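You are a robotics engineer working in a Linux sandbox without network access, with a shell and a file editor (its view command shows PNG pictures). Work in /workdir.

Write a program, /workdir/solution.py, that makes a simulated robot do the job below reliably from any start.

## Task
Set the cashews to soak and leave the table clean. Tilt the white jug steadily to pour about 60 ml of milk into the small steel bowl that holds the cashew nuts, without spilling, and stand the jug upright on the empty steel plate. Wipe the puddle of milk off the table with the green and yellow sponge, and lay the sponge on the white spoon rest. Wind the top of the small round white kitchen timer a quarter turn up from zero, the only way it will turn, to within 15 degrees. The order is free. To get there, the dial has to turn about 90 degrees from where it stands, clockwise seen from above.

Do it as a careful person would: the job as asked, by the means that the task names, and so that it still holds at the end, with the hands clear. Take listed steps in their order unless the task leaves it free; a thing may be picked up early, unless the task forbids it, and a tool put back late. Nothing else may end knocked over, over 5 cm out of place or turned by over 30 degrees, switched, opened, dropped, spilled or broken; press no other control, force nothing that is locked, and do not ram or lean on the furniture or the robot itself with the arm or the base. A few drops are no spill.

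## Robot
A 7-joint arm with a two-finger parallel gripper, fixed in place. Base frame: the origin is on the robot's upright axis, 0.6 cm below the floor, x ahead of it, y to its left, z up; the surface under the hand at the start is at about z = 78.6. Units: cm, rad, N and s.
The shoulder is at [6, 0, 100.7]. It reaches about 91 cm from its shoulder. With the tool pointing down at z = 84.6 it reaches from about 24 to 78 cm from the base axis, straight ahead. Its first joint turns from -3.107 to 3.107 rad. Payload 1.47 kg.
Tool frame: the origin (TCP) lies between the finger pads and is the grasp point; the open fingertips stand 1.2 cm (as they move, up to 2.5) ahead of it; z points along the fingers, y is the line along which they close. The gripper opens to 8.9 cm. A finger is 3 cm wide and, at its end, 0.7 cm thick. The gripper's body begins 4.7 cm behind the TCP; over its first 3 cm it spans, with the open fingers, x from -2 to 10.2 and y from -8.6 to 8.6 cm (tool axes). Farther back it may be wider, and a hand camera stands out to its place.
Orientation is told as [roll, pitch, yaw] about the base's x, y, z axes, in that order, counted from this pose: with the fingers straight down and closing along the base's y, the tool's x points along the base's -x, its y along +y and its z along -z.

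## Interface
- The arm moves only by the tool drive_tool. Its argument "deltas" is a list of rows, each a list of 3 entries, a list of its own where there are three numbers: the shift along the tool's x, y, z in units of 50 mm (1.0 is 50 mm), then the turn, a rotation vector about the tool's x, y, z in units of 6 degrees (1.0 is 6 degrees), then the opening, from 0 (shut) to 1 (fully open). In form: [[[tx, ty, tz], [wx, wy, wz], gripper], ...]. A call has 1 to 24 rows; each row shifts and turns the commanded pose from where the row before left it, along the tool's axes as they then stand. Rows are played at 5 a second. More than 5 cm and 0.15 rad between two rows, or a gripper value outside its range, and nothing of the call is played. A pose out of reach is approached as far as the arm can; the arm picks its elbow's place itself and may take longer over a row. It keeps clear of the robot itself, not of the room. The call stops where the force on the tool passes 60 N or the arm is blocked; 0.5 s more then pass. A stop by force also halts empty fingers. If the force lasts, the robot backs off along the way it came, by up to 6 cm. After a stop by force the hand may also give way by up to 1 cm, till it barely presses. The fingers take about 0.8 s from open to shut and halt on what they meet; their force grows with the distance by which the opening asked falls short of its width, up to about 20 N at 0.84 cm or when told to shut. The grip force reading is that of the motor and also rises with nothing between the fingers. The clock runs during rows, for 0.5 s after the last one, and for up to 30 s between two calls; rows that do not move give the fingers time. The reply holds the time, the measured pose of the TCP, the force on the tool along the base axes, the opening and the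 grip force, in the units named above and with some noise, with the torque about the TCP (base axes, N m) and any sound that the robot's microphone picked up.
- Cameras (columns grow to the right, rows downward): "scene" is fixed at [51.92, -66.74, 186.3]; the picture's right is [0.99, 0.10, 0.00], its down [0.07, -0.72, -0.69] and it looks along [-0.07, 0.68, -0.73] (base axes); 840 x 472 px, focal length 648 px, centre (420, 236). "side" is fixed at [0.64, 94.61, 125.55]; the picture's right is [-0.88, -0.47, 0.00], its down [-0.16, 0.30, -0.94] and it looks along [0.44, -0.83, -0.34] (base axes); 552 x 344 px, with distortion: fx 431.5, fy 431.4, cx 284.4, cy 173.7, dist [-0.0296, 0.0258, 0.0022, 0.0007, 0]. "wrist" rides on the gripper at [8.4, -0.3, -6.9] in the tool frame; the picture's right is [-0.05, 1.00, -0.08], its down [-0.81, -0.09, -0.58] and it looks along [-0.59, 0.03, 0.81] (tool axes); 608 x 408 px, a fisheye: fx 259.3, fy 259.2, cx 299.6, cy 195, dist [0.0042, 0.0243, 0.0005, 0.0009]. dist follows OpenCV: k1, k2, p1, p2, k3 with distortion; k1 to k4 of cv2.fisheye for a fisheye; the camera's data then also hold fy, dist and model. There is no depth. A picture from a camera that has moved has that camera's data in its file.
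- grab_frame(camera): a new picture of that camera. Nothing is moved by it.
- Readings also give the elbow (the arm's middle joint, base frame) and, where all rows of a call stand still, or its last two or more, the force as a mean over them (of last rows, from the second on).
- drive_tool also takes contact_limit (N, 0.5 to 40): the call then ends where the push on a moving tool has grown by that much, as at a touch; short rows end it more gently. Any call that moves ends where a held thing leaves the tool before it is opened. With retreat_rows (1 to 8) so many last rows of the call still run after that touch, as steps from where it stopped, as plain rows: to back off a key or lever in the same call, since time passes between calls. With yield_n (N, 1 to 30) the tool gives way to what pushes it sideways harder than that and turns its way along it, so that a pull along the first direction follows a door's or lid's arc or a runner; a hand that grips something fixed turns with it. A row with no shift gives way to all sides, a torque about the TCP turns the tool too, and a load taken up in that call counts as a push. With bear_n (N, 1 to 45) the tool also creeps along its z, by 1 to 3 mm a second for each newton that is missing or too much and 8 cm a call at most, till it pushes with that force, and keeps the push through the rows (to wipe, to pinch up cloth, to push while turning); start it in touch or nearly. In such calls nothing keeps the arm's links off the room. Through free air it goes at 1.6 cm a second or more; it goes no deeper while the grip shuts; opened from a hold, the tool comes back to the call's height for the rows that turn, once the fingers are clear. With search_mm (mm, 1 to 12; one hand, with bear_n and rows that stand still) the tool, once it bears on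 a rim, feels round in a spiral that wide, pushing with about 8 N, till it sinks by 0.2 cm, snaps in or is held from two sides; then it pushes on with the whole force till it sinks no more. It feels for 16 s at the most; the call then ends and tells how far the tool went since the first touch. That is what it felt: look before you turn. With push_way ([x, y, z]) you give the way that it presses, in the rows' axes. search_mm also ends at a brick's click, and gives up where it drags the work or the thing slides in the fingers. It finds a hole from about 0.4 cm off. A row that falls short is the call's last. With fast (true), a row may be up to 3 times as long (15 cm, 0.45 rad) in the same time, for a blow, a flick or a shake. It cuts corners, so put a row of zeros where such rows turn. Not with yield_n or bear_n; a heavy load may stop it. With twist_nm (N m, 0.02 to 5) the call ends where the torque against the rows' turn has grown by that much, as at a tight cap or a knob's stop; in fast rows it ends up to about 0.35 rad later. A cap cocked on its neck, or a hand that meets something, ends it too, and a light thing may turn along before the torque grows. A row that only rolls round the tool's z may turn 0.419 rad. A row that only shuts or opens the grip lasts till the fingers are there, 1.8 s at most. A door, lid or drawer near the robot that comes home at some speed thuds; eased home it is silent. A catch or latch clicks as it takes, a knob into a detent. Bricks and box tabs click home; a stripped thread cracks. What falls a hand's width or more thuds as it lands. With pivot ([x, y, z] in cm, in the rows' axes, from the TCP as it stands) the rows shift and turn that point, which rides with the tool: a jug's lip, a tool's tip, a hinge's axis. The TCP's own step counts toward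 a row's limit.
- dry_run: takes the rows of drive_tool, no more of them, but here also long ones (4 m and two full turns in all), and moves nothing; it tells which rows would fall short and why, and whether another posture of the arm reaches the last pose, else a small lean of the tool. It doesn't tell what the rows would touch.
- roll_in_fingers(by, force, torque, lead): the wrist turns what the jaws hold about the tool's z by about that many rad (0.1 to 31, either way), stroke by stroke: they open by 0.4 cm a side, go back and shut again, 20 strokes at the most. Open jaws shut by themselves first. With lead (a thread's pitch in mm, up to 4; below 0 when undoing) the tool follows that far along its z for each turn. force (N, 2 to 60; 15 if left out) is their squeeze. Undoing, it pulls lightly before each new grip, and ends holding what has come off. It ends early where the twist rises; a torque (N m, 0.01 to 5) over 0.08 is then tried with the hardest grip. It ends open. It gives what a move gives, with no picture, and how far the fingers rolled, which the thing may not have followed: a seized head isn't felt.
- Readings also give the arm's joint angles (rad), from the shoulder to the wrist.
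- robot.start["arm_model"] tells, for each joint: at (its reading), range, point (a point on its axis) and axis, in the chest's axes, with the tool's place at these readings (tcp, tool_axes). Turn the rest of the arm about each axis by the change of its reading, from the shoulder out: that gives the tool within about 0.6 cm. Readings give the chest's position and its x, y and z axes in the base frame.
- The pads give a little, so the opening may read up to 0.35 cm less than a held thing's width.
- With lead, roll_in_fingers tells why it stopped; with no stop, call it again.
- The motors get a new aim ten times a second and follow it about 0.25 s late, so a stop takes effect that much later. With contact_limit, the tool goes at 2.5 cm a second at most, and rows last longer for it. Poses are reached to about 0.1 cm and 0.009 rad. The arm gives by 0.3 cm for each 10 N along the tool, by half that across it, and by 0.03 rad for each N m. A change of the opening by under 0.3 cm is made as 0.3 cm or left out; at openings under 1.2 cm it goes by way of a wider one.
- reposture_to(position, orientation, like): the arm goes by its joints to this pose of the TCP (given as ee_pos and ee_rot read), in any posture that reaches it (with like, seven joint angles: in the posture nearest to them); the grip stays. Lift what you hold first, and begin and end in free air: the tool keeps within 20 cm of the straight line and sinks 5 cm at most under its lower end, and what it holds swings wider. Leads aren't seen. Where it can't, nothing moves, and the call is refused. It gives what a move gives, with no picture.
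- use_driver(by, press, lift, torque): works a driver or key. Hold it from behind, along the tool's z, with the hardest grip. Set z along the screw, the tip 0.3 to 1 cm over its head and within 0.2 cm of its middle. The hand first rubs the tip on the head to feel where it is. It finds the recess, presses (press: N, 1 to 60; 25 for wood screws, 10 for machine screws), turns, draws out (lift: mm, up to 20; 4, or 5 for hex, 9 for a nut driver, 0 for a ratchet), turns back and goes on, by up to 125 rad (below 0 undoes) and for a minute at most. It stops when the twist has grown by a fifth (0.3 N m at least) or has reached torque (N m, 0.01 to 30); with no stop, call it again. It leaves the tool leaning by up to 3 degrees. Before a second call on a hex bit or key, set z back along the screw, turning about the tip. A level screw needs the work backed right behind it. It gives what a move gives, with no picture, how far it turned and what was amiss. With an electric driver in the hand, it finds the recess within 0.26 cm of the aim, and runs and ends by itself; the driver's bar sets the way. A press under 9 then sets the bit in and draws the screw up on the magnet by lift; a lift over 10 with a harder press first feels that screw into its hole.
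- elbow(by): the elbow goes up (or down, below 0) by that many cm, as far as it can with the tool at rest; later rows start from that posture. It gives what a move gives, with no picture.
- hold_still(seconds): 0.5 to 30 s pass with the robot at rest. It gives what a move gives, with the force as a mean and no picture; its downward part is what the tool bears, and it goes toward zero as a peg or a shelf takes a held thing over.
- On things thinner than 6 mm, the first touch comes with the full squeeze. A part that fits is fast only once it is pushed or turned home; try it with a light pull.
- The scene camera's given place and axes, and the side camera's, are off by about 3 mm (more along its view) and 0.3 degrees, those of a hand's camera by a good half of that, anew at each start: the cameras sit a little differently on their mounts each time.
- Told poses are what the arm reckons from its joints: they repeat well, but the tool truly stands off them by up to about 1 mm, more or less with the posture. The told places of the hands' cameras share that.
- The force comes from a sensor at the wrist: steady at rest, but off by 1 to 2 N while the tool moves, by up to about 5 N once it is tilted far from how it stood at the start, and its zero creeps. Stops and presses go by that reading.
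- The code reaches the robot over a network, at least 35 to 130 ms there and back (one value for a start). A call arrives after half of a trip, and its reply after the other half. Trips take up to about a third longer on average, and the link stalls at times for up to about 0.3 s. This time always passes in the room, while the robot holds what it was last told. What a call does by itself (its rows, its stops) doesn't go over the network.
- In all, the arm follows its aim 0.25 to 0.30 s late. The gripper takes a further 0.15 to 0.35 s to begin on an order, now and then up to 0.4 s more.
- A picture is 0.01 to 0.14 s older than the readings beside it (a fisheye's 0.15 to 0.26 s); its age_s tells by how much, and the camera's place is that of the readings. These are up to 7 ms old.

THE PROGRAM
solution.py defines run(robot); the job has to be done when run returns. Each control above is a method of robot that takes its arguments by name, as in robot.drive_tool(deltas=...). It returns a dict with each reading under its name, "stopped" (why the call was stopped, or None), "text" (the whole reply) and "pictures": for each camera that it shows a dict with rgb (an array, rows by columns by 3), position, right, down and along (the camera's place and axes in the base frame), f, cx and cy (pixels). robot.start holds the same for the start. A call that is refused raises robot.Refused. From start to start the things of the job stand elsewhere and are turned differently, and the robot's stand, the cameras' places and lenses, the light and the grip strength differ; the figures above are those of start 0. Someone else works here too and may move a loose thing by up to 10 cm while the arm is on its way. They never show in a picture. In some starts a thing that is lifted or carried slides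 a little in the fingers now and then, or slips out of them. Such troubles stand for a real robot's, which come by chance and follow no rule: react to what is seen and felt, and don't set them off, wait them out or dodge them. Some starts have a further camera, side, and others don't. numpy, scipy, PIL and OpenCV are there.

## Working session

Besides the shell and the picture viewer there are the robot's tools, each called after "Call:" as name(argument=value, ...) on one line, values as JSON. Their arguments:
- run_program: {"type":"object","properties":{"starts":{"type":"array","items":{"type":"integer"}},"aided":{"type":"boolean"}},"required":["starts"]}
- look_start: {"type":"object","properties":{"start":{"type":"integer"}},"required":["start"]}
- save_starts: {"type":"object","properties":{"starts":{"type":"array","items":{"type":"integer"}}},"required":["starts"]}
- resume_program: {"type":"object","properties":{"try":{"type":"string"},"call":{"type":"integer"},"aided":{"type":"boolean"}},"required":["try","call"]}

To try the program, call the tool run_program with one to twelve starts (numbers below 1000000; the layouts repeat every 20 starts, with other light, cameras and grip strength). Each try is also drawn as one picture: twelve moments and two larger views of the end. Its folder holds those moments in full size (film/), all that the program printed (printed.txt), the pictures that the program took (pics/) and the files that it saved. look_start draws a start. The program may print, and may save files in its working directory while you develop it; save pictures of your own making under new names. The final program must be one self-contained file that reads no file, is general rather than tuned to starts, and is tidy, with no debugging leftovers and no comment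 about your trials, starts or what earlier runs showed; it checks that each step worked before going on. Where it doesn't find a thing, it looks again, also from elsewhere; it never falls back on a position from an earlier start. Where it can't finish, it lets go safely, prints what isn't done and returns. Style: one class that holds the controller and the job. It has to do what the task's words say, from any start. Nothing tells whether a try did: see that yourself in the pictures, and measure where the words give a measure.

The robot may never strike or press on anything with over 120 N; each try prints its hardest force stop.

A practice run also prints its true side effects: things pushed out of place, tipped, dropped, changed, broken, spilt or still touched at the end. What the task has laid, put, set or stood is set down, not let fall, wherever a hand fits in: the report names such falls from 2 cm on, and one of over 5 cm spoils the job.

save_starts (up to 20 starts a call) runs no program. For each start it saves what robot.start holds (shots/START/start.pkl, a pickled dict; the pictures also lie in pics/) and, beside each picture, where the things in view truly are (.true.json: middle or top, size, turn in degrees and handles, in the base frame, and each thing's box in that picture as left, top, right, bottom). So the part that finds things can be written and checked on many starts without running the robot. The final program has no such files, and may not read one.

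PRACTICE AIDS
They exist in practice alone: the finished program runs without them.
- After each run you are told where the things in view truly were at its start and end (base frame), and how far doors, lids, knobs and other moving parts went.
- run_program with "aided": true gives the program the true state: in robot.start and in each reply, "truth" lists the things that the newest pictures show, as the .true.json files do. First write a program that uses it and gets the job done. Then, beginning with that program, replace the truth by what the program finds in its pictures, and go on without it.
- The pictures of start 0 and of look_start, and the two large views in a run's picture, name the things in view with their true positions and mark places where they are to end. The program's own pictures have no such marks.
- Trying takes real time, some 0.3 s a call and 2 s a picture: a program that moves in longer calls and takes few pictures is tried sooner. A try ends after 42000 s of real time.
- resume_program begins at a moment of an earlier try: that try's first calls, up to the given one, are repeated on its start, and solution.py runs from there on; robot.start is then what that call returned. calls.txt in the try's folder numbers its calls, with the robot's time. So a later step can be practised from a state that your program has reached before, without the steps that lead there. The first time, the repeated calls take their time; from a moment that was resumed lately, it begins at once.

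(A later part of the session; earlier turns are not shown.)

```bash
cd /workdir/dev; cat p0_head.py; cat p2_arm.py
```

```text
"""Soak the cashews, wipe up the puddle and wind the timer.

Things are found by matching their outlines to the edges in pictures. The place of a thing
and the pose of the hand are both (x, y, z, yaw, lean, roll): a thing's origin is in its foot,
the hand's at the TCP with x towards the camera and z up the wrist. Leaning tips z towards -x,
rolling towards -y. Units: cm, rad, N, ml.
"""
from contextlib import suppress
from itertools import cycle, product
from types import SimpleNamespace

import cv2
import numpy as np
from scipy.spatial.transform import Rotation

AHEAD, LEFT, UP, YAW, LEAN, ROLL = np.eye(6)
HALF_TURN = np.diag([-1.0, -1.0, 1.0])
HAND_TO_TOOL = np.array([1.0, -1.0, -1.0])
FULL_OPENING = 8.9
NOMINAL_TABLE = 78.2
CRUISE_HEIGHT = 19.0
CARRY_GAP = 3.0
CAMERA_EYE = np.array([8.4, 0.0, 6.9])

# The least score at which a thing counts as seen, in the order in which things are sought.
GOOD_FIT = {"yellow bowl": 0.45, "sponge": 0.5, "spoon rest": 0.45, "plate": 0.3, "jug": 0.3,
            "timer": 0.33, "bowl": 0.37}
GOOD_SHORE = 0.35
LANDMARKS = ("yellow bowl", "sponge", "spoon rest")

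# Rounds of views over the table, as (bearing in degrees, lean of the hand).
SURVEYS = (((75, 0), (55, 0.42), (25, 0), (0, 0.42), (-30, 0)),
           ((-50, 0.2), (-20, 0.35), (5, 0), (30, 0.35), (55, 0), (85, 0.2)),
           ((100, 0), (70, 0.3), (40, 0.1), (15, 0.3), (-15, 0.1), (-55, 0)))

# The jug's x axis points to its handle. Its wall is listed as (height, outer radius).
JUG_WALL = np.array([(0, 2.72), (1, 3.1), (2, 3.42), (3, 3.68), (3.6, 3.75), (4.4, 3.68),
                     (5, 3.52), (6, 3.27), (7, 3.05), (8, 2.9), (9, 2.95), (10, 3.08)])
JUG_HANDLE = np.array([(3.1, 8.2), (4.2, 8.65), (5.3, 8.65), (6.3, 8.15), (6.95, 7.3), (7.15, 6.3),
                       (6.85, 5.1), (6.0, 3.9), (4.9, 3.05), (3.7, 2.7)])
JUG_HEIGHT, JUG_FLOOR, JUG_THICKNESS, JUG_LIP = 10.0, 0.5, 0.28, 3.9
JUG_BELLY, JUG_GRASP, JUG_SLANT = 3.75, 5.9, 0.23
JUG_FACET = np.pi / 16  # at this turn the pads lie flat on the wall
LIP_HEAD = 0.94  # how far the milk stands over the lip while it runs
PORTION, LEAST_PORTION = 60.0, 48.0
BOWL_RADIUS, BOWL_HEIGHT = 4.77, 3.9
PLATE_FLOOR = 0.4
SPONGE_SIZE = np.array([9.4, 6.35, 3.15])
SPONGE_GRASP = 2.8
REST_HEIGHT = 1.5
TIMER_RADIUS, TIMER_HEIGHT = 3.1, 6.1
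WIND, NUMERAL_STEP = np.radians(90), np.radians(60)

# The ways in which a fit may change a place.
ON_TABLE = (AHEAD, LEFT, 0.2 * YAW)
ANY_HEIGHT = (*ON_TABLE, UP)
SLIDING = (AHEAD, UP, 0.2 * YAW)


# ---------------------------------------------------------------- geometry

def heading(yaw):
    """A level step of 1 cm, to be added to a place."""
    return np.cos(yaw) * AHEAD + np.sin(yaw) * LEFT


def bearing(vector):
    return np.arctan2(vector[1], vector[0])


def wrap(angle, period=2 * np.pi):
    return (angle + period / 2) % period - period / 2


def apart(a, b):
    """Distance in the table's plane."""
    return np.linalg.norm(np.asarray(a)[..., :2] - np.asarray(b)[..., :2], axis=-1)


def turned(place, yaw, lean=0.0):
    return np.r_[place[:3], yaw, lean, 0.0]


def standing(place, height, yaw=0.0):
    return np.r_[place[:2], height, yaw, 0.0, 0.0]


def axes_of(place):
    return Rotation.from_euler("ZYX", place[3:] * (1, -1, 1)).as_matrix()


def place_with(position, axes, near):
    """The place that has these axes, with its yaw counted near a given one."""
    yaw, pitch, roll = Rotation.from_matrix(axes).as_euler("ZYX")
    return np.r_[position, near + wrap(yaw - near), -pitch, roll]


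def spun(a, b, angle):
    return (np.cos(angle) * a - np.sin(angle) * b, np.sin(angle) * a + np.cos(angle) * b) if angle.any() else (a, b)


def placed(points, places):
    """Points of a thing in the base frame, for one place or for an array of places."""
    x, y, z = np.asarray(points, np.float32).T
    px, py, pz, yaw, lean, roll = np.moveaxis(np.asarray(places, np.float32)[..., None], -2, 0)
    y, z = spun(y, z, roll)
    x, z = spun(x, z, lean)
    x, y = spun(x, y, yaw)
    return np.stack([px + x, py + y, pz + z], -1)


def bringing(part, place):
    """The place of a whole that brings a part, given in the whole's frame, to this place."""
    axes = axes_of(place) @ axes_of(part).T
    return place_with(place[:3] - axes @ part[:3], axes, place[3])


def between(start, goal, step=4.0, turn=0.14):
    """Evenly spaced poses that lead to the goal."""
    change = goal - start
    count = np.ceil(max(np.linalg.norm(change[:3]) / step, np.linalg.norm(change[3:]) / turn, 1))
    return np.linspace(start, goal, int(count) + 1)[1:]


def ring(radius, z, count=32):
    angle = np.linspace(0, 2 * np.pi, count + 1)
    return np.stack([radius * np.cos(angle), radius * np.sin(angle), np.full(count + 1, z)], -1)


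def disc(radius, z):
    return np.vstack([[(0, 0, z)], ring(radius / 2, z, 5)[1:], ring(radius, z, 10)[1:]])


def box(low, high):
    return np.array(np.meshgrid(*zip(low, high)), float).reshape(3, -1).T


def line(corners, spacing):
    """Evenly spaced points along a polyline."""
    corners = np.asarray(corners, float)
    run = np.r_[0, np.cumsum(np.linalg.norm(np.diff(corners, axis=0), axis=1))]
    at = np.linspace(0, run[-1], max(2, int(round(run[-1] / spacing)) + 1))
    return np.stack([np.interp(at, run, column) for column in corners.T], -1)


def grid_around(centre, radius, step):
    ticks = np.arange(-int(radius / step), int(radius / step) + 1) * step
    points = np.stack(np.meshgrid(ticks, ticks, [0.0]), -1).reshape(-1, 3)
    return points[np.linalg.norm(points, axis=1) <= radius] + np.asarray(centre)[:3]


# ---------------------------------------------------------------- shapes

def shape(lines, tone, patch, solids=(), posts=(), yaws=range(0, 360, 360), belts=()):
    """lines: edges seen from any side; patch: points that show the tone; solids: convex parts
    that make the silhouette; posts: (x, y, height, radius) to keep clear of; yaws: turns to try;
    belts: lines round an upright wall, of which only the near side is seen."""
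    return SimpleNamespace(lines=lines, tone=tone, patch=patch, solids=list(solids), belts=belts,
                           posts=np.reshape(posts, (-1, 4)), yaws=np.radians(yaws), period=np.radians(yaws.stop))


def spout_bulge(angle, z):
    """How far the spout stands out of the jug's round wall."""
    rise = np.clip((z - 7.8) / (JUG_HEIGHT - 7.8), 0, 1) ** 1.3
    return (JUG_LIP - JUG_WALL[-1, 1]) * rise * np.exp(-(wrap(angle - np.pi) / 0.4) ** 2)


def jug_bore(angle, z):
    return np.interp(z, *JUG_WALL.T) - JUG_THICKNESS + spout_bulge(angle, z)


def jug_shape():
    mouth = jug_bore(np.linspace(0, 2 * np.pi, 49), JUG_HEIGHT)
    rims = [ring(mouth + JUG_THICKNESS, JUG_HEIGHT - 0.1, 48), ring(mouth, JUG_HEIGHT - 0.05, 48)]
    hoops = [ring(radius, z) for z, radius in JUG_WALL]
    body = [np.vstack(hoops[:8]), np.vstack(hoops[7:10]), np.vstack([hoops[9], rims[0]])]
    spine = np.insert(JUG_HANDLE, 1, 0, axis=1)
    knot = np.vstack([box((-0.28, -0.55, -0.28), (0.28, 0.55, 0.28)),
                      np.diag([0.44, 0.63, 0.44]), -np.diag([0.44, 0.63, 0.44])])
    handle = [np.vstack([a + knot, b + knot]) for a, b in zip(spine, spine[1:])]
    sides = [spine[:7] + (0, y, 0) for y in (-0.62, 0.62)]
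    return shape(rims + sides, "pale", np.vstack([disc(2.5, 8), spine[1:6]]), body + handle,
                 [(0, 0, JUG_HEIGHT, JUG_LIP), (5.5, 0, 9.2, 2.2)], range(0, 360, 12))


def rest_shape():
    """The spoon rest, with its origin under the middle of its wide end. Its edge is listed as
    (x, half width, height on the left, height on the right)."""
    x, y, left, right = np.array([
        (5.75, 0, 1.15, 1.15), (5.4, 1.7, 1.05, 1.2), (4.7, 3.15, 0.95, 1.25), (3.2, 4.2, 0.8, 1.25),
        (1.5, 4.7, 0.7, 1.2), (-0.2, 4.78, 0.6, 1.1), (-2.1, 4.6, 0.5, 1.0), (-4.05, 3.9, 0.85, 0.95),
        (-5.35, 3.0, 1.4, 1.05), (-6.25, 2.43, 1.65, 1.2), (-14.2, 2.38, 1.45, 0.75), (-15.3, 1.7, 1.25, 0.75),
        (-15.9, 0.8, 1.05, 0.85)]).T
    edge = np.vstack([np.c_[x, y, left], np.c_[x, -y, right][::-1]])
    patch = np.vstack([disc(3.6, 1.0), line([(-6, 0, 1), (-14, 0, 1)], 1.2)])
    return shape([edge], "white", patch, [], [(0, 0, 2.8, 5.6), (-8, 0, 2.8, 3), (-13, 0, 2.8, 3)], range(0, 360, 8))


def sponge_shape(size, tone):
    x, y = size[:2] / 2
    quarter = np.array([(x, y - 0.6), (x - 0.6, y)])
    corners = np.vstack([quarter, quarter[::-1] * (-1, 1), -quarter, quarter[::-1] * (1, -1), quarter[:1]])
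    top, foot = (np.insert(corners, 2, z, axis=1) for z in (size[2] - 0.15, 0.15))
    return shape([top], tone, disc(0.75, size[2]) * (x, y, 1), [np.vstack([top, foot, line(foot, 1.5)])],
                 [(side * (x - y), 0, size[2], 1.3 * y) for side in (-1, 0, 1)], range(0, 180, 12))


def timer_shape():
    hoops = [ring(2.9, 0), ring(TIMER_RADIUS, 0.5), ring(TIMER_RADIUS, 5.0), ring(2.8, 5.7),
             ring(2.25, TIMER_HEIGHT + 0.1)]
    return shape([ring(2.85, 5.7)], "white", disc(1.9, TIMER_HEIGHT), [np.vstack(hoops)],
                 (0, 0, TIMER_HEIGHT, TIMER_RADIUS), belts=[ring(TIMER_RADIUS, 3.52)])


def vessel_shape(rings, tone, patch):
    radius, height = np.max(rings, 0)
    return shape([ring(*hoop, 48) for hoop in rings], tone, patch, [], (0, 0, height + 0.4, radius))


SHAPES = {
    "jug": jug_shape(),
    "spoon rest": rest_shape(),
    "timer": timer_shape(),
    "sponge": sponge_shape(SPONGE_SIZE, "green"),
    "bowl": vessel_shape([(4.85, 3.7), (4.25, 3.5)], "nutty", disc(2.4, 1.6)),
    "plate": vessel_shape([(10.45, 2.0), (9.75, 1.9), (9.0, 0.2)], "plain", disc(6.5, PLATE_FLOOR)),
    "yellow bowl": vessel_shape([(10.05, 4.6), (9.4, 5.4)], "yellow", ring(9.0, 4.8, 12)),
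}
PUDDLE = shape([ring(1, 0.05) * (4.6, 3.35, 1)], "plain", disc(1, 0.1) * (3.3, 2.1, 1), yaws=range(0, 180, 20))
WRIST_BODY = box((-6, -4.5, 5), (5, 4.5, 16))
CAMERA_BODY = box((3, -2.5, 4.7), (10.8, 2.5, 12))


def finger_reach(opening):
    """How far the fingertips stand ahead of the TCP."""
    return np.interp(opening, [0, 3, 5.2, 6.2, 7.2, FULL_OPENING], [2.5, 2.45, 2.2, 2.0, 1.75, 1.2])


def pads_shape():
    """The edges of the open pads that the wrist camera sees against the room."""
    edge = np.insert([(-1.5, 2.4), (-1.5, -0.95), (-1.25, -1.2), (1.2, -1.2)], 1, FULL_OPENING / 2, axis=1)
    return shape([edge, edge * (1, -1, 1)], "any", edge)


def hand_solids(opening):
    """Convex parts of the gripper in the hand's frame."""
    gap, tip = opening / 2, -finger_reach(opening)
    finger = box((-1.55, gap, tip), (1.55, gap + 1.0, tip + 4))
    link = np.vstack([box((-1.7, gap + 0.3, tip + 3.8), (1.7, gap + 2.2, 4.7)),
                      box((-1.7, gap, tip + 5.3), (1.7, gap + 4.2, 7.5))])
    palm = [box((-2.0, y, 4.6), (3.0, y + 2.2, 7.5)) for y in (-4.4, -2.2, 0, 2.2)]
    return [part * (1, side, 1) for part in (finger, link) for side in (-1, 1)] + palm


# ---------------------------------------------------------------- the arm

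def arm_model(start):
    model = {key: np.array(start["arm_model"][key], float)
             for key in ("at", "range", "point", "axis", "tcp", "tool_axes")}
    chest, axes = np.array(start["chest position"]), np.array(start["chest axes"])
    return SimpleNamespace(
        at=model["at"], low=model["range"][:, 0], high=model["range"][:, 1],
        points=model["point"] @ axes + chest, tcp=model["tcp"] @ axes + chest,
        hinges=model["axis"] @ axes / np.linalg.norm(model["axis"], axis=1)[:, None],
        hand=Rotation.from_matrix((model["tool_axes"] @ axes).T * HAND_TO_TOOL).as_matrix())


def forward(arm, joints):
    """The TCP, the hand's axes, and each joint's point and axis."""
    turn, shift, points, hinges = np.eye(3), np.zeros(3), [], []
    for point, hinge, own in zip(arm.points, arm.hinges,
                                 Rotation.from_rotvec(arm.hinges * (joints - arm.at)[:, None]).as_matrix()):
        points.append(turn @ point + shift)
        hinges.append(turn @ hinge)
        turn = turn @ own
        shift = points[-1] - turn @ point
    return turn @ arm.tcp + shift, turn @ arm.hand, np.array(points), np.array(hinges)


def outwards(arm, place):
    """The bearing from the base to a place. With this yaw the last joint is in the middle of its range."""
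    return bearing(place[:2] - arm.points[0, :2])


def posture_for(arm, pose):
    """Joint angles that reach a pose with the elbow up and away from their limits, and the miss in cm."""
    upright = np.array([outwards(arm, pose), 0, 0, 1.5, 0, 1.5, 0])
    joints = np.r_[upright[:6], np.clip(wrap(upright[0] - pose[3]), -2.5, 2.5)]
    for round_ in range(60):
        tcp, axes, points, hinges = forward(arm, joints)
        miss = np.r_[(pose[:3] - tcp) / 30, Rotation.from_matrix(axes_of(pose) @ axes.T).as_rotvec()]
        jacobian = np.vstack([np.cross(hinges, tcp - points).T / 30, hinges.T])
        inverse = jacobian.T @ np.linalg.inv(jacobian @ jacobian.T + 1e-4 * np.eye(6))
        inwards = np.clip(joints, arm.low + 0.5, arm.high - 0.5) - joints
        wish = ((upright - joints) * (0.15, 0, 0.3, 0, 0.1, 0, 0) + inwards) * (round_ < 50)
        change = wish + inverse @ (miss - jacobian @ wish)
        joints = np.clip(joints + change * min(1, 0.4 / (np.abs(change).max() + 1e-9)), arm.low, arm.high)
    return joints, 30 * np.linalg.norm(miss)
```

```bash
cd /workdir/dev; sed -n 1,420p p3_job.py
```

```text
class Cook:
    """Drives the robot, keeps track of the things on the table and does the job.
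    A step that goes wrong raises an error and is taken up again from where it stands."""

    def __init__(self, robot):
        self.robot = robot
        self.arm = arm_model(robot.start)
        self.shapes = dict(SHAPES)
        self.places = {}
        self.table = NOMINAL_TABLE
        self.camera_shift = {"wrist": np.zeros(3), "scene": np.zeros(3)}
        self.surveys = cycle(SURVEYS)
        self.width = FULL_OPENING
        self.held = None
        self.slippery = set()
        self.puddle = None
        self.wiping_begun = False
        self.milk = None
        self.poured = 0.0
        self.jug_on_plate = False
        self.wound = 0.0
        self.note(robot.start)

    # ------------------------------------------------------------ moving

    def note(self, reply):
        """Takes in the readings of a reply. The yaw is counted so that it follows the last joint."""
        self.opening, self.grip_force = reply["opening"], reply["grip_force"]
        self.joints = np.array(reply["joint angles"])
        self.axes = Rotation.from_euler("xyz", reply["ee_rot"]).as_matrix() @ HALF_TURN
        position = np.array(reply["ee_pos"])
        self.pose = place_with(position, self.axes, outwards(self.arm, position) - self.joints[6])
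        if self.held is not None and self.grip_force < 1.2:
            name, self.held = self.held.name, None
            self.places[name] = standing(self.pose, self.table + PLATE_FLOOR, self.pose[3])
            raise RuntimeError(f"the {name} has slipped out")
        return reply.get("stopped")

    def rows(self, poses):
        rows, position, axes = [], self.pose[:3], self.axes * HAND_TO_TOOL
        for pose in poses:
            goal = axes_of(pose) * HAND_TO_TOOL
            turn = Rotation.from_matrix(axes.T @ goal).as_rotvec(degrees=True)
            rows.append([((pose[:3] - position) @ axes / 5).tolist(), (turn / 6).tolist(), self.width / FULL_OPENING])
            position, axes = pose[:3], goal
        return rows

    def still_rows(self, count):
        return [[[0, 0, 0], [0, 0, 0], self.width / FULL_OPENING]] * count

    def play(self, rows, **options):
        """Plays rows. Returns why they were stopped, if they were."""
        for first in range(0, len(rows), 24):
            stopped = self.note(self.robot.drive_tool(deltas=rows[first:first + 24], **options))
            if stopped:
                return stopped
        return None

    def follow(self, poses, **options):
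        poses = np.vstack([between(a, b) for a, b in zip([self.pose, *poses], poses)])
        stopped = self.play(self.rows(poses), **options)
        if stopped:
            raise RuntimeError(f"a move was {stopped}")

    def unwound(self, goal):
        """The goal with its yaw counted the way round that the last joint can go."""
        middle = outwards(self.arm, goal)
        yaw = self.pose[3] + wrap(goal[3] - self.pose[3])
        if abs(yaw - self.pose[3]) > 0.3 or apart(goal, self.pose) > 5:
            yaw = middle + wrap(yaw - middle)
        return goal + (yaw - goal[3]) * YAW

    def glide(self, goal, step=3.0, turn=0.14, **options):
        for _ in range(2):
            self.follow(between(self.pose, self.unwound(goal), step, turn), **options)
            if np.linalg.norm((goal - self.pose)[:3]) < 0.3:
                break

    def rise_to(self, height, step=3.0):
        missing = self.table + height - self.pose[2]
        if missing > 0.3:
            self.glide(self.pose + missing * UP, step)

    def above(self, place, yaw=None, height=CRUISE_HEIGHT):
        """A pose over a place, drawn in or out to where the arm is at ease."""
        out, reach = outwards(self.arm, place), apart(place, self.arm.points[0])
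        pose = standing(place, self.table + height, out if yaw is None else yaw)
        return pose + (np.clip(reach, 34, 64) - reach) * heading(out)

    def easy_yaw(self, place):
        """Of a long thing's two directions, the one that twists the wrist less."""
        middle = outwards(self.arm, place)
        return middle + wrap(place[3] - middle, np.pi)

    def travel(self, goal):
        """Takes the empty hand to a pose high over the table, into an easy posture."""
        self.rise_to(13)
        if self.pose[2] < self.table + CRUISE_HEIGHT - 1:
            self.follow([self.above(self.pose, self.pose[3])])
        orientation = Rotation.from_matrix(axes_of(goal) @ HALF_TURN).as_euler("xyz")
        try:
            self.note(self.robot.reposture_to(position=goal[:3].tolist(), orientation=orientation.tolist(),
                                              like=posture_for(self.arm, goal)[0].tolist()))
        except self.robot.Refused:
            self.glide(goal)

    def hover(self, goal):
        """Takes the empty hand to a pose just over the things."""
        if apart(goal, self.pose) > 3 or abs(wrap(goal[3] - self.pose[3])) > 0.3:
            self.travel(self.above(goal, goal[3]))
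        self.glide(goal)

    def set_fingers(self, width):
        self.width = width
        self.play(self.still_rows(3))

    # ------------------------------------------------------------ keeping clear

    def held_solids(self):
        if self.held is None:
            return []
        return [placed(solid, self.held.place) for solid in self.shapes[self.held.name].solids]

    def body_at(self, poses):
        return placed(np.vstack(hand_solids(self.opening) + self.held_solids() + [CAMERA_BODY]), poses)

    def posts(self, ignore=None):
        """The things on the table as upright posts: (middle of the top, radius)."""
        for name, place in self.places.items():
            if name != ignore and not self.holds(name):
                yield from zip(placed(self.shapes[name].posts[:, :3], place), self.shapes[name].posts[:, 3])

    def clearance(self, poses, ignore=None):
        """For each pose, the least gap between the hand with what it holds and the things."""
        points = self.body_at(poses)
        gaps = np.full(points.shape[:-1], np.inf)
        for top, radius in self.posts(ignore):
            gaps = np.minimum(gaps, np.maximum(apart(points, top) - radius, points[..., 2] - top[2]))
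        return gaps.min(-1)

    def safe_height(self, poses):
        """The least height of the hand that keeps it well over the table and the things at all these poses."""
        points = self.body_at(poses * (1 - UP))
        ground = np.full(points.shape[:-1], self.table)
        for top, radius in self.posts():
            ground = np.maximum(ground, top[2] * (apart(points, top) < radius + 1.5))
        return (ground - points[..., 2]).max() + CARRY_GAP

    def remoteness(self, pose):
        """How far a pose is out of easy reach, or off the part of the table where the things stand."""
        hull = cv2.convexHull(np.float32([place[:2] for place in self.places.values()]))
        outside = -cv2.pointPolygonTest(hull, (float(pose[0]), float(pose[1])), True)
        return max(outside - 4, 0) + 3 * max(abs(apart(pose, self.arm.points[0]) - 46) - 19, 0)

    def route(self, goal):
        """Corners of a low way to a pose, round the things rather than over them."""
        def way(swerve):
            across = heading(bearing(goal - self.pose) + np.pi / 2)
            corners = np.array([self.pose, (self.pose + goal) / 2 + swerve * across, goal])
            corners[:, 2] = self.safe_height(np.vstack([between(a, b, 1.5) for a, b in zip(corners, corners[1:])]))
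            return corners

        corners = min(map(way, (0, -4, 4, -8, 8, -12, 12)),
                      key=lambda way: 8 * way[0, 2] + apart(way[1:], way[:-1]).sum() + 3 * self.remoteness(way[1]))
        corners[:, 2] = np.maximum(corners[:, 2], np.linspace(self.pose[2], goal[2], 3))
        return [*corners, goal]

    def carry(self, place):
        """Brings what is held to a place, and plans anew if it slides on the way."""
        for corner in self.route(self.unwound(self.holding_at(place))):
            if np.abs((corner - self.pose) * (1, 1, 1, 15, 15, 15)).max() > 0.3:
                self.glide(corner, 1.5 if self.holds("jug") else 2.5, 0.11)
            if abs(self.opening - self.held.opening) > 0.15 and self.check_hold():
                self.carry(place)
                return

    # ------------------------------------------------------------ looking

    def picture(self, camera):
        self.note(self.robot.hold_still(seconds=0.5))
        return self.robot.grab_frame(camera=camera)["pictures"][camera]

    def look(self, camera="wrist", screen_held=True, screens=()):
        """A new view, with the robot and what it holds screened out."""
        picture = self.picture(camera)
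        parts = hand_solids(self.opening) + (self.held_solids() if screen_held else [])
        shift, screens = self.camera_shift[camera], list(screens)
        if camera == "wrist":
            shift = self.axes @ shift
        else:
            parts += [WRIST_BODY, CAMERA_BODY]
            knuckles = forward(self.arm, self.joints)[2][:, None] + np.vstack([ring(5, z, 8) for z in (-5, 5)])
            screens += [np.vstack(pair) for pair in zip(knuckles, knuckles[1:])]
        return make_view(picture, [part @ self.axes.T + self.pose[:3] for part in parts] + screens, shift)

    def survey_pose(self, degrees, lean):
        yaw = np.radians(degrees)
        return standing(self.arm.points[0], self.table + 32, yaw) + 48 * heading(yaw) + lean * LEAN

    def align_wrist_camera(self, shots):
        """Shifts the wrist camera so that it sees the fingers where they are."""
        views = [reframed(make_view(picture), pose[:3], axes) for picture, pose, axes in shots]
        pads, score = refine(pads_shape(), np.zeros(6), views, ANY_HEIGHT)
        if score > 0.6:
            self.camera_shift["wrist"] = -pads[:3]

    def first_look(self):
        """Finds the table's height by the most distinct things, and then everything on it."""
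        shots = []
        for station in next(self.surveys):
            self.travel(self.survey_pose(*station))
            shots.append((self.picture("wrist"), self.pose, self.axes))
        self.align_wrist_camera(shots)
        views = [make_view(picture, [placed(part, pose) for part in hand_solids(self.opening)],
                           axes @ self.camera_shift["wrist"]) for picture, pose, axes in shots]
        for name in LANDMARKS:
            rough = search(SHAPES[name], self.free_spots((0, 0, self.table), 90, 1.0, name), views, 3)
            place, score = best_of(triangulate(SHAPES[name], place, views) for place, _ in rough)
            if score > GOOD_FIT[name]:
                self.places[name] = place
        if not self.places:
            raise RuntimeError("nothing shows the table's height")
        self.set_table(np.median([place[2] for place in self.places.values()]))
        self.seek([name for name in GOOD_FIT if name not in self.places], views)
        self.seek_puddle(views)

    def set_table(self, height):
        self.table = height
        for place in self.places.values():
            place[2] = height

    def align_scene_camera(self):
        """Shifts the fixed camera so that it sees the things where the wrist camera saw them."""
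        view = self.look("scene")
        fits = [(place, *refine(self.shapes[name], place, [view])) for name, place in self.places.items()
                if in_sight(self.shapes[name], place, view) > 0.7]
        offsets = [(place - fit)[:3] for place, fit, score in fits if score > 0.35]
        if len(offsets) > 1:
            self.camera_shift["scene"] += np.median(offsets, 0)

    def free_spots(self, centre, radius, step, name):
        """Spots in reach where no other thing is known to stand at the same level."""
        spots = grid_around(centre, radius, step)
        free = np.abs(apart(spots, (0, 0)) - 56) < 34
        for other, place in self.places.items():
            if other != name and not self.holds(other) and abs(centre[2] - place[2]) < 0.2:
                free &= apart(spots, place) > self.shapes[other].posts[0, 3]
        return spots[free]

    def seek(self, names, views):
        """Looks for things all over the table."""
        for name in names:
            place, score = search(self.shapes[name], self.free_spots((0, 0, self.table), 90, 1.0, name), views)[0]
            if score > GOOD_FIT[name]:
                self.places[name] = place

    def seek_puddle(self, views):
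        spots = self.free_spots((0, 0, self.table), 78, 1.0, "puddle")
        traces = [trace_puddle(views, place) for place, _ in search(PUDDLE, spots, views, 16)]
        for shore, score in sorted(traces, key=lambda trace: -trace[1]):
            if score > GOOD_SHORE and apart(spots, shore.mean(0)).min() < 1:
                self.puddle = shore
                return

    def look_around(self):
        """Views of the whole table from new places, a few at a time."""
        for _ in SURVEYS:
            views = []
            for station in next(self.surveys):
                self.travel(self.survey_pose(*station))
                views.append(self.look())
            yield views

    def ground_under(self, place):
        for name, height in (("plate", PLATE_FLOOR), ("spoon rest", REST_HEIGHT)):
            posts = self.shapes[name].posts
            if name in self.places and (apart(placed(posts[:, :3], self.places[name]), place) < posts[:, 3]).any():
                return self.table + height
        return self.table

    def track(self, name, views):
        """Finds a thing again near where it was. Returns how far it has moved, or None if it is not seen."""
        form, known = self.shapes[name], self.places[name]
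        place, score = refine(form, known, views)
        other, other_score = search(form, self.free_spots(known, 13, 0.6, name), views, 4)[0]
        if other_score > score + 0.05 or score < GOOD_FIT[name]:
            place, score = other, other_score
        if score < GOOD_FIT[name]:
            return None
        if known[2] > self.table + 0.2:
            place, _ = refine(form, place + (self.ground_under(place) - place[2]) * UP, views)
        self.places[name] = place
        return apart(place, known) + 4 * abs(wrap(place[3] - known[3], form.period))

    def refresh(self, view):
        """Keeps up with the things that a view shows well."""
        for name, place in self.places.items():
            if not self.holds(name) and in_sight(self.shapes[name], place, view) > 0.8:
                if refine(self.shapes[name], place, [view])[1] < 0.7 * GOOD_FIT[name]:
                    self.track(name, [view])

    def find(self, name):
        """Brings the empty hand over a thing and makes sure of its place, looking elsewhere if need be."""
        self.free_hand()
        wider = self.look_around()
        while True:
            for height in (CRUISE_HEIGHT, CRUISE_HEIGHT + 10) if name in self.places else ():
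                pose = self.above(self.places[name], height=height)
                pose[4] = 0.42 * ramp(apart(self.places[name], self.arm.points[0]), 58, 68)
                self.travel(pose)
                view = self.look()
                if self.track(name, [view]) is not None:
                    self.refresh(view)
                    return
            self.places.pop(name, None)
            views = next(wider, None)
            if views is None:
                raise LookupError(f"the {name} is not to be seen")
            self.seek([name], views)

    def close_in(self, name, pose_for, move):
        """Moves to a pose by a thing till a view from there shows the thing where it was taken to be."""
        for _ in range(5):
            move(pose_for(self.places[name]))
            view = self.look()
            moved = self.track(name, [view])
            if moved is None:
                if (self.track(name, [self.look("scene")]) or 0) < 2:
                    break
            elif moved < 0.8:
                return view
        raise RuntimeError(f"the {name} is no longer where it was")

    def viewpoint(self, points, onward):
        """A place for what is held, on its way to the onward place, from where points are seen past it."""
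        def cost(place):
            pose = self.holding_at(place)
            x, y, z = ((points - pose[:3]) @ axes_of(pose) - CAMERA_EYE).T
            hidden = np.mean((np.abs(x / z - 0.4) > 0.5) | (np.abs(np.abs(y / z) - 1.0) > 0.6))
            way = sum(0.3 * apart(pose, end) + 1.5 * abs(pose[3] - end[3]) for end in (self.pose, onward))
            return 30 * hidden + way + 4 * self.safe_height(pose) + self.remoteness(pose)

        centre = standing(points.mean(0), self.table + max(10 + self.held.place[2], CARRY_GAP))
        yaws = [onward[3], *(outwards(self.arm, centre) + np.radians(range(-100, 101, 25)))]
        return min((turned(centre, yaw) - 2 * heading(yaw) + side * heading(yaw + np.pi / 2)
                    for yaw in yaws for side in (-17, -14, -11, 11, 14, 17)), key=cost)

    def reach_with_load(self, name, place_for):
        """Closes in on a thing with a full hand. If it is lost from sight, it is sought with an empty one."""
        try:
            self.close_in(name, place_for, self.carry)
        except RuntimeError:
            if self.held is not None:
                self.find(name)
            raise

    def approach(self, name, onward):
        """Makes sure of a thing's place from beside it, on the way to the place that onward gives."""
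        edge = line(self.shapes[name].lines[0], 1.0)
        self.reach_with_load(name, lambda place: self.viewpoint(placed(edge, place), onward()))

    # ------------------------------------------------------------ holding

    def holds(self, name):
        return self.held is not None and self.held.name == name

    def surround(self, name, pose):
        """Lowers the open fingers round a thing, and checks that it is between them."""
        self.glide(pose + (self.pose[2] - pose[2]) * UP)
        self.glide(pose, 0.5, contact_limit=6)
        place, score = refine(self.shapes[name], self.places[name], [self.look()])
        if score < 0.7 * GOOD_FIT[name] or apart(place, self.places[name]) > 0.5:
            raise RuntimeError(f"the {name} is not between the fingers")

    def fit_in_hand(self):
        """Where the held thing sits between the fingers. What was taken at a slant may have swung
        in line with them. It counts as tipped only where that fits much better."""
        form, guess, taken = self.shapes[self.held.name], self.held.place, self.held.taken
        views = [reframed(self.look(screen_held=False), self.pose[:3], self.axes)]
        seats, freedom = [guess], SLIDING
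        if abs(taken[5]) > 0.1:
            seats, freedom = [guess, guess * (1 - LEFT - ROLL)], (*SLIDING, taken * (LEFT + ROLL))
        slides = [seat + x * AHEAD - drop * UP for seat, x, drop in product(seats, (0, -1, 1), (0, 1.2, 2.4, 3.6, 4.8))
                  if form.posts[0, 2] + guess[2] - drop > -2.6]
        place, score = best_of(refine(form, start, views, freedom) for start in slides)
        tips = [place + lean * (LEAN - place[2] * AHEAD) for lean in (-0.2, 0.2)]
        tipped, better = best_of(refine(form, start, views, (*freedom, 0.2 * LEAN)) for start in tips)
        if better > score + 0.1 and abs(tipped[4] - place[4]) > 0.12:
            place, score = tipped, better
        return place if score > 0.25 else guess

    def lift(self, name):
        """Takes up a thing that the fingers have just shut on."""
        if self.grip_force < 2:
            raise RuntimeError(f"the fingers did not shut on the {name}")
        source = self.places[name]
        source = turned(source, self.pose[3] + wrap(source[3] - self.pose[3], self.shapes[name].period))
        place = place_with((source - self.pose)[:3] @ self.axes, self.axes.T @ axes_of(source), 0)
        self.held = SimpleNamespace(name=name, place=place, taken=place, opening=self.opening, source=source)
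        self.glide(self.pose + CARRY_GAP * UP, 0.6)
        self.need_firm_hold()

    def check_hold(self):
        """Follows what is held as it slides in the fingers. Returns whether it has slid."""
        place = self.fit_in_hand()
        slid = np.abs((place - self.held.place) * (1, 1, 1, 5, 5, 8)).max() > 0.45
        self.held.opening = self.opening
        if slid:
            self.held.place = place
        return slid

    def hangs_loosely(self):
        return np.abs((self.held.place - self.held.taken) * (1, 1, 1, 0, 10, 0)).max() > 1.6

    def need_firm_hold(self):
        """Sets down what hangs loosely in the fingers, so that it can be taken anew."""
        name = self.held.name
        self.check_hold()
        if self.hangs_loosely():
            self.slippery.add(name)
```

```bash
cd /workdir/dev; sed -n 420,790p p3_job.py
```

```text
            self.slippery.add(name)
            self.free_hand()
            raise RuntimeError(f"the {name} has slid in the fingers")

    def holding_at(self, place):
        """The pose of the hand that brings what it holds to a place."""
        return bringing(self.held.place, place)

    def held_place(self):
        place = self.held.place
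        return place_with(self.pose[:3] + self.axes @ place[:3], self.axes @ axes_of(place), self.pose[3])

    def touch_down(self, place):
        """Lowers what is held till it stands at a place."""
        goal = self.unwound(self.holding_at(place))
        near = goal + min(1.0, self.pose[2] - goal[2]) * UP
        poses = np.vstack([between(self.pose, near, 0.45, 0.04), between(near, goal - 2 * UP, 0.15)])
        if not self.play(self.rows(poses), contact_limit=2.5):
            raise RuntimeError("nothing was felt underneath")
        if self.held_place()[2] > place[2] + 1.2:
            self.check_hold()
        if self.held_place()[2] > place[2] + 1.2:
            raise RuntimeError("something was felt in the way")

    def put_down(self, place):
        """Sets down what is held, lets go and draws the hand up."""
        self.check_hold()
        self.touch_down(place)
        self.places[self.held.name] = np.r_[self.held_place()[:2], place[2:]]
        self.held = None
        self.set_fingers(FULL_OPENING)
        self.rise_to(13, 1.0)

    def free_hand(self):
        """Sets what is held on the table: right below if there is room, else where it was taken from."""
        if self.held is None:
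            return
        place = standing(self.pose, self.table, self.held_place()[3])
        if self.clearance(self.holding_at(place)) < 2 or self.remoteness(place) > 0:
            place = self.held.source
        if apart(place, self.pose) > 1.5:
            self.carry(place + CARRY_GAP * UP)
        self.put_down(place)

    # ------------------------------------------------------------ the milk

    def look_into_jug(self):
        """Two views of the jug's inside from over its handle, where the hand does not shade it."""
        first = self.close_in("jug", lambda jug: jug + 3.5 * heading(jug[3]) + 14.6 * UP, self.hover)
        self.glide(self.places["jug"] + 2.5 * heading(self.places["jug"][3]) + 13 * UP)
        return [first, self.look()]

    def grip_jug(self):
        """Upright fingers end just above the jug's widest part. If it has slid from there, the hand goes
        down at a slant till it touches the rim, so that one finger gets under the belly."""
        side = self.plate_side()
        jug = self.places["jug"] + side * JUG_FACET * YAW
        self.surround("jug", jug + JUG_GRASP * UP)
        if "jug" in self.slippery:
            belly = jug + JUG_BELLY * UP + side * JUG_SLANT * ROLL
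            near, deep = (self.unwound(bringing(-depth * UP, belly)) for depth in (3.0, 1.4))
            self.follow(between(self.pose, near, turn=0.05))
            self.play(self.rows(between(self.pose, deep, 0.1)), contact_limit=2.5)
        self.set_fingers(8.0)
        self.set_fingers(5.0)
        if not 6.6 < self.opening < 8.0:
            raise RuntimeError("the fingers did not shut on the jug's belly")

    def take_jug(self):
        if self.holds("jug"):
            return
        self.find("jug")
        views = self.look_into_jug()
        if self.milk is None:
            self.places["jug"], _ = refine(self.shapes["jug"], self.places["jug"], views, ANY_HEIGHT)
            self.set_table(self.places["jug"][2])
            self.milk = milk_volume(milk_level(views, self.places["jug"]))
            self.align_scene_camera()
        self.grip_jug()
        self.jug_on_plate = False
        self.lift("jug")

    def pouring_poses(self, yaw, tilts):
        return [self.holding_at(pouring_place(self.places["bowl"], yaw, tilt)) for tilt in tilts]

    def pouring_side(self, tilt):
        """The yaw from which to pour: across the arm's reach, where there is room."""
        middle = outwards(self.arm, self.places["bowl"])

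        def cost(twist):
            poses = self.pouring_poses(middle + twist, np.linspace(0, tilt + 0.1, 8))
            cramped = max(2.5 - self.clearance(poses, "bowl").min(), 0)
            way = apart(poses[0], self.pose) + 3 * self.remoteness(poses[0])
            return abs(abs(twist) - 1.25) + 2 * cramped + 0.02 * way

        return middle + min(np.radians(range(-110, 111, 10)), key=cost)

    def bring_jug_to_bowl(self, tilt):
        """Moves beside the bowl and returns the yaw. There the jug hides the bowl from the wrist camera,
        so the fixed camera has the last look."""
        def start():
            return pouring_place(self.places["bowl"], self.pouring_side(tilt), 0.0)

        for last_time in (False, False, True):
            self.approach("bowl", start)
            place, bowl = start(), self.places["bowl"]
            self.carry(place)
            self.need_firm_hold()
            if last_time or (self.track("bowl", [self.look("scene")]) or 0) < 2:
                self.places["bowl"] = bowl
                return place[3]

    def pour_milk(self):
        """One steady tilt up to the angle that leaves the rest in the jug, and back without a pause."""
        self.take_jug()
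        tilt = tilt_that_keeps(self.milk - PORTION + 0.2 * self.poured)
        brink = tilt_that_keeps(self.milk - self.poured) - np.radians(15)
        yaw = self.bring_jug_to_bowl(tilt)
        trial = self.robot.dry_run(deltas=self.rows(self.pouring_poses(yaw, np.linspace(0, tilt, 14))))
        if trial.get("would fall short"):
            self.free_hand()
            raise RuntimeError("the arm cannot tilt the jug from here")
        try:
            self.follow(self.pouring_poses(yaw, np.linspace(0, brink, 16)[1:]))
            if self.check_hold():
                self.glide(self.pouring_poses(yaw, [self.held_place()[4]])[0], 0.5)
            if self.hangs_loosely():
                raise RuntimeError("the jug has slid in the fingers")
            self.poured = PORTION
            self.shapes["bowl"] = SimpleNamespace(**{**vars(SHAPES["bowl"]), "tone": "any"})
            to_go = np.r_[np.linspace(1, 0, 20)[1:] ** 1.4, np.linspace(0, 0.8, 6)[1:]]
            self.follow(self.pouring_poses(yaw, tilt - to_go * (tilt - brink)))
        finally:
            if self.held is not None:
                if abs(self.opening - self.held.opening) > 0.15:
                    self.check_hold()
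                self.follow(self.pouring_poses(yaw, np.linspace(self.held_place()[4], 0, 14)))

    def plate_side(self):
        """1 if the spoon rest lies to the left of the plate, seen from the base, else -1."""
        plate = self.places["plate"]
        return np.copysign(1, wrap(bearing(self.places.get("spoon rest", plate)) - bearing(plate)))

    def spot_on_plate(self):
        """Where the jug is to stand: as near to the plate's middle as the arm reaches with ease,
        with its handle across the reach and away from the spoon rest."""
        plate = self.places["plate"]
        out = outwards(self.arm, plate)
        for inset in np.arange(0, 5.6, 0.5):
            spot = turned(plate + PLATE_FLOOR * UP, out - 1.7 * self.plate_side()) - inset * heading(out)
            joints, miss = posture_for(self.arm, spot + 13 * UP)
            if miss < 0.05 and joints[3] > 0.85:
                break
        return spot - 1.0 * heading(spot[3])

    def stand_jug(self):
        if self.jug_on_plate:
            return
        if "plate" not in self.places:
            self.find("plate")
        self.take_jug()
        self.reach_with_load("plate", lambda plate: self.spot_on_plate() + 5 * UP)
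        self.put_down(self.spot_on_plate())
        if self.track("jug", [self.look()]) is None or apart(self.places["jug"], self.places["plate"]) > 6.2:
            raise RuntimeError("the jug is not seen standing on the plate")
        self.jug_on_plate = True

    def soak_cashews(self):
        """Pours, reads off in the jug how much has gone, and adds more if that is too little."""
        for name in ("bowl", "plate"):
            if name not in self.places:
                self.find(name)
        if self.poured < LEAST_PORTION:
            self.pour_milk()
        self.stand_jug()
        views = self.look_into_jug()
        self.poured = max(self.milk - milk_volume(milk_level(views, self.places["jug"])), 0.0)
        if self.poured < LEAST_PORTION:
            raise RuntimeError(f"only {self.poured:.0f} ml have been poured")
        print(f"poured {self.poured:.0f} ml")

    # ------------------------------------------------------------ the puddle

    def puddle_centre(self, yaw=0.0):
        return standing((self.puddle.min(0) + self.puddle.max(0)) / 2, self.table, yaw)

    def find_puddle(self):
        self.free_hand()
        wider = self.look_around()
        while True:
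            if self.puddle is not None:
                self.travel(self.above(self.puddle_centre()))
                view = self.look()
                shore, score = trace_puddle([view], self.puddle_centre())
                if score > GOOD_SHORE:
                    self.puddle = shore
                    self.refresh(view)
                    return
            self.puddle, views = None, next(wider, None)
            if views is None:
                raise LookupError("the puddle is not to be seen")
            self.seek_puddle(views)

    def take_sponge(self):
        def grasp(sponge):
            return turned(sponge, self.easy_yaw(sponge)) + SPONGE_GRASP * UP

        if self.holds("sponge"):
            return
        self.find("sponge")
        self.close_in("sponge", lambda sponge: grasp(sponge) + 6 * UP, self.hover)
        self.set_fingers(7.8)
        self.surround("sponge", grasp(self.places["sponge"]))
        self.set_fingers(4.6)
        self.lift("sponge")

    def wiping_loop(self, yaw):
        """Places that sweep the sponge round the shore, as far beyond it as the things nearby allow,
        and the least of those margins."""
        centre = self.puddle_centre(yaw)
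        shore = (self.puddle - centre[:3]) @ axes_of(centre) * (1, 1, 0)
        capes = shore[(shore @ ring(1, 0, 16)[1:].T).argmax(0)]
        margins = np.arange(3.0, -1.1, -0.5)
        aims = capes + margins[:, None, None] * ring(1, 0, 16)[1:]
        sole = np.array([4.0, 2.2, 0.0])
        places = centre + np.pad((aims - np.clip(aims, -sole, sole)) @ axes_of(centre).T, ((0, 0), (0, 0), (0, 3)))
        fits = self.clearance(self.holding_at(centre) + places - centre) > 0.7
        fits[-1] = True
        choice = fits.argmax(0)
        return places[choice, np.arange(len(capes))], margins[choice].min()

    def rub_puddle(self, yaw):
        self.carry(self.wiping_loop(yaw)[0].mean(0) + CARRY_GAP * UP)
        self.need_firm_hold()
        loop, _ = self.wiping_loop(yaw)
        self.touch_down(loop.mean(0))
        places = line(np.vstack([loop.mean(0), loop, loop, loop[:1], loop.mean(0)]), 1.2)
        places[:, 2] = self.held_place()[2]
        self.follow([self.holding_at(place) for place in places], bear_n=5)
        self.rise_to(7)

    def wipe_puddle(self):
        if not self.wiping_begun:
            self.find_puddle()
            self.wiping_begun = True
        self.take_sponge()
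        self.refresh(self.look("scene"))
        middle = outwards(self.arm, self.puddle_centre())
        self.rub_puddle(max(middle + np.radians(range(-100, 101, 20)),
                            key=lambda yaw: self.wiping_loop(yaw)[1] - 0.3 * abs(yaw - self.pose[3])))
        self.carry(self.viewpoint(self.puddle, self.pose))
        things = [np.vstack([ring(radius + 0.3, z) for z in (0, self.table - top[2])]) + top
                  for top, radius in self.posts()]
        wet = milk_left(self.look(screens=things), self.puddle)
        if len(wet):
            self.puddle = np.vstack([self.puddle, wet[::50]])
            raise RuntimeError("milk is left on the table")

    def spot_on_rest(self):
        rest = self.places["spoon rest"]
        return turned(rest, self.easy_yaw(rest)) - 3.5 * heading(rest[3]) + REST_HEIGHT * UP

    def lay_sponge(self):
        if "spoon rest" not in self.places:
            self.find("spoon rest")
        self.take_sponge()
        self.approach("spoon rest", self.spot_on_rest)
        spot = self.spot_on_rest()
        self.carry(spot + 4.3 * UP)
        self.put_down(spot)
        view = self.look()
        sponge, score = refine(self.shapes["sponge"], self.places["sponge"], [view], ANY_HEIGHT)
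        self.track("spoon rest", [view])
        if score < 0.6 * GOOD_FIT["sponge"] or apart(sponge, self.spot_on_rest()) > 2.2:
            raise RuntimeError("the sponge is not seen lying on the spoon rest")

    # ------------------------------------------------------------ the timer

    def over_timer(self, yaw):
        return self.close_in("timer", lambda timer: turned(timer, yaw) + 9.5 * UP, self.glide)

    def read_dial(self, guess=None):
        """Goes round the timer till the red mark on its base faces the camera, and reads the dial there.
        Returns the mark's bearing."""
        middle = outwards(self.arm, self.places["timer"])
        twists = [0, 1.05, 2.1, 2.8, -1.05, -2.1, -2.8]
        if guess is not None:
            twists.insert(0, np.clip(wrap(guess - middle), -2.8, 2.8))
        for twist in twists:
            view = self.over_timer(middle + twist)
            mark = index_mark(view, self.places["timer"])
            if mark is not None:
                self.wound += wrap(dial_reading(view, self.places["timer"], mark) - self.wound, NUMERAL_STEP)
                return mark
        raise RuntimeError("the timer's mark is not to be seen")

    def turn_dial(self, angle):
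        """Turns the dial clockwise with the fingertips pressed on its top, so that the loose base stays.
        They may slip, so half of the turn is counted till the dial has been read."""
        middle = outwards(self.arm, self.places["timer"]) + angle / 2
        yaw = np.clip(self.pose[3], middle - 2.3, middle + 2.3)
        self.over_timer(yaw)
        self.glide(turned(self.places["timer"], yaw) + 9.5 * UP)
        self.set_fingers(3.1)
        if not self.play(self.rows(between(self.pose, self.pose - 2 * UP, 0.15)), contact_limit=3):
            raise RuntimeError("the timer's top was not felt")
        start = self.pose
        stroke = self.rows(between(start, start - angle * YAW, turn=0.09))
        self.play(self.still_rows(5) + stroke + self.still_rows(2), bear_n=14)
        self.wound += (start[3] - self.pose[3]) / 2
        self.play(self.rows(between(self.pose, self.pose + 2 * UP, 0.3)))
        self.set_fingers(FULL_OPENING)

    def wind_timer(self):
        """Winds in strokes of less than the step between numerals, so that the dial cannot be misread."""
        self.find("timer")
        mark = self.read_dial()
        for _ in range(5):
            if self.wound > WIND - np.radians(6):
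                print(f"wound the timer to {np.degrees(self.wound):.0f} degrees")
                return
            self.turn_dial(min(WIND - self.wound + np.radians(6), NUMERAL_STEP - np.radians(10)))
            mark = self.read_dial(mark)
        raise LookupError("the dial does not follow the fingers")

    # ------------------------------------------------------------ the job

    def recover(self):
        """Gets the hand into a state from which a step can begin."""
        if self.held is not None:
            self.need_firm_hold()
            self.rise_to(CARRY_GAP - self.held.place[2], 1.0)
        else:
            self.set_fingers(FULL_OPENING)
            self.rise_to(13, 1.5)

    def withdraw(self):
        self.free_hand()
        self.travel(self.above(self.pose, self.pose[3], CRUISE_HEIGHT + 5))

    def attempt(self, step, tries=6):
        """Runs a step till it has worked, or till something that it needs is nowhere to be found."""
        for _ in range(tries):
            try:
                step()
                return True
            except Exception as trouble:
                print(f"{step.__name__}: {trouble}")
                with suppress(RuntimeError, self.robot.Refused):
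                    self.recover()
                if isinstance(trouble, LookupError):
                    break
        return False

    def work(self):
        steps = {"pouring the milk": self.soak_cashews,
                 "standing the jug on the plate": self.stand_jug,
                 "wiping up the puddle": self.wipe_puddle,
                 "laying the sponge on the spoon rest": self.lay_sponge,
                 "winding the timer": self.wind_timer}
        self.attempt(self.first_look)
        undone = [label for label, step in steps.items() if not self.attempt(step)]
        self.attempt(self.withdraw)
        print("not done: " + ", ".join(undone) if undone else "all done")


def run(robot):
    Cook(robot).work()
```

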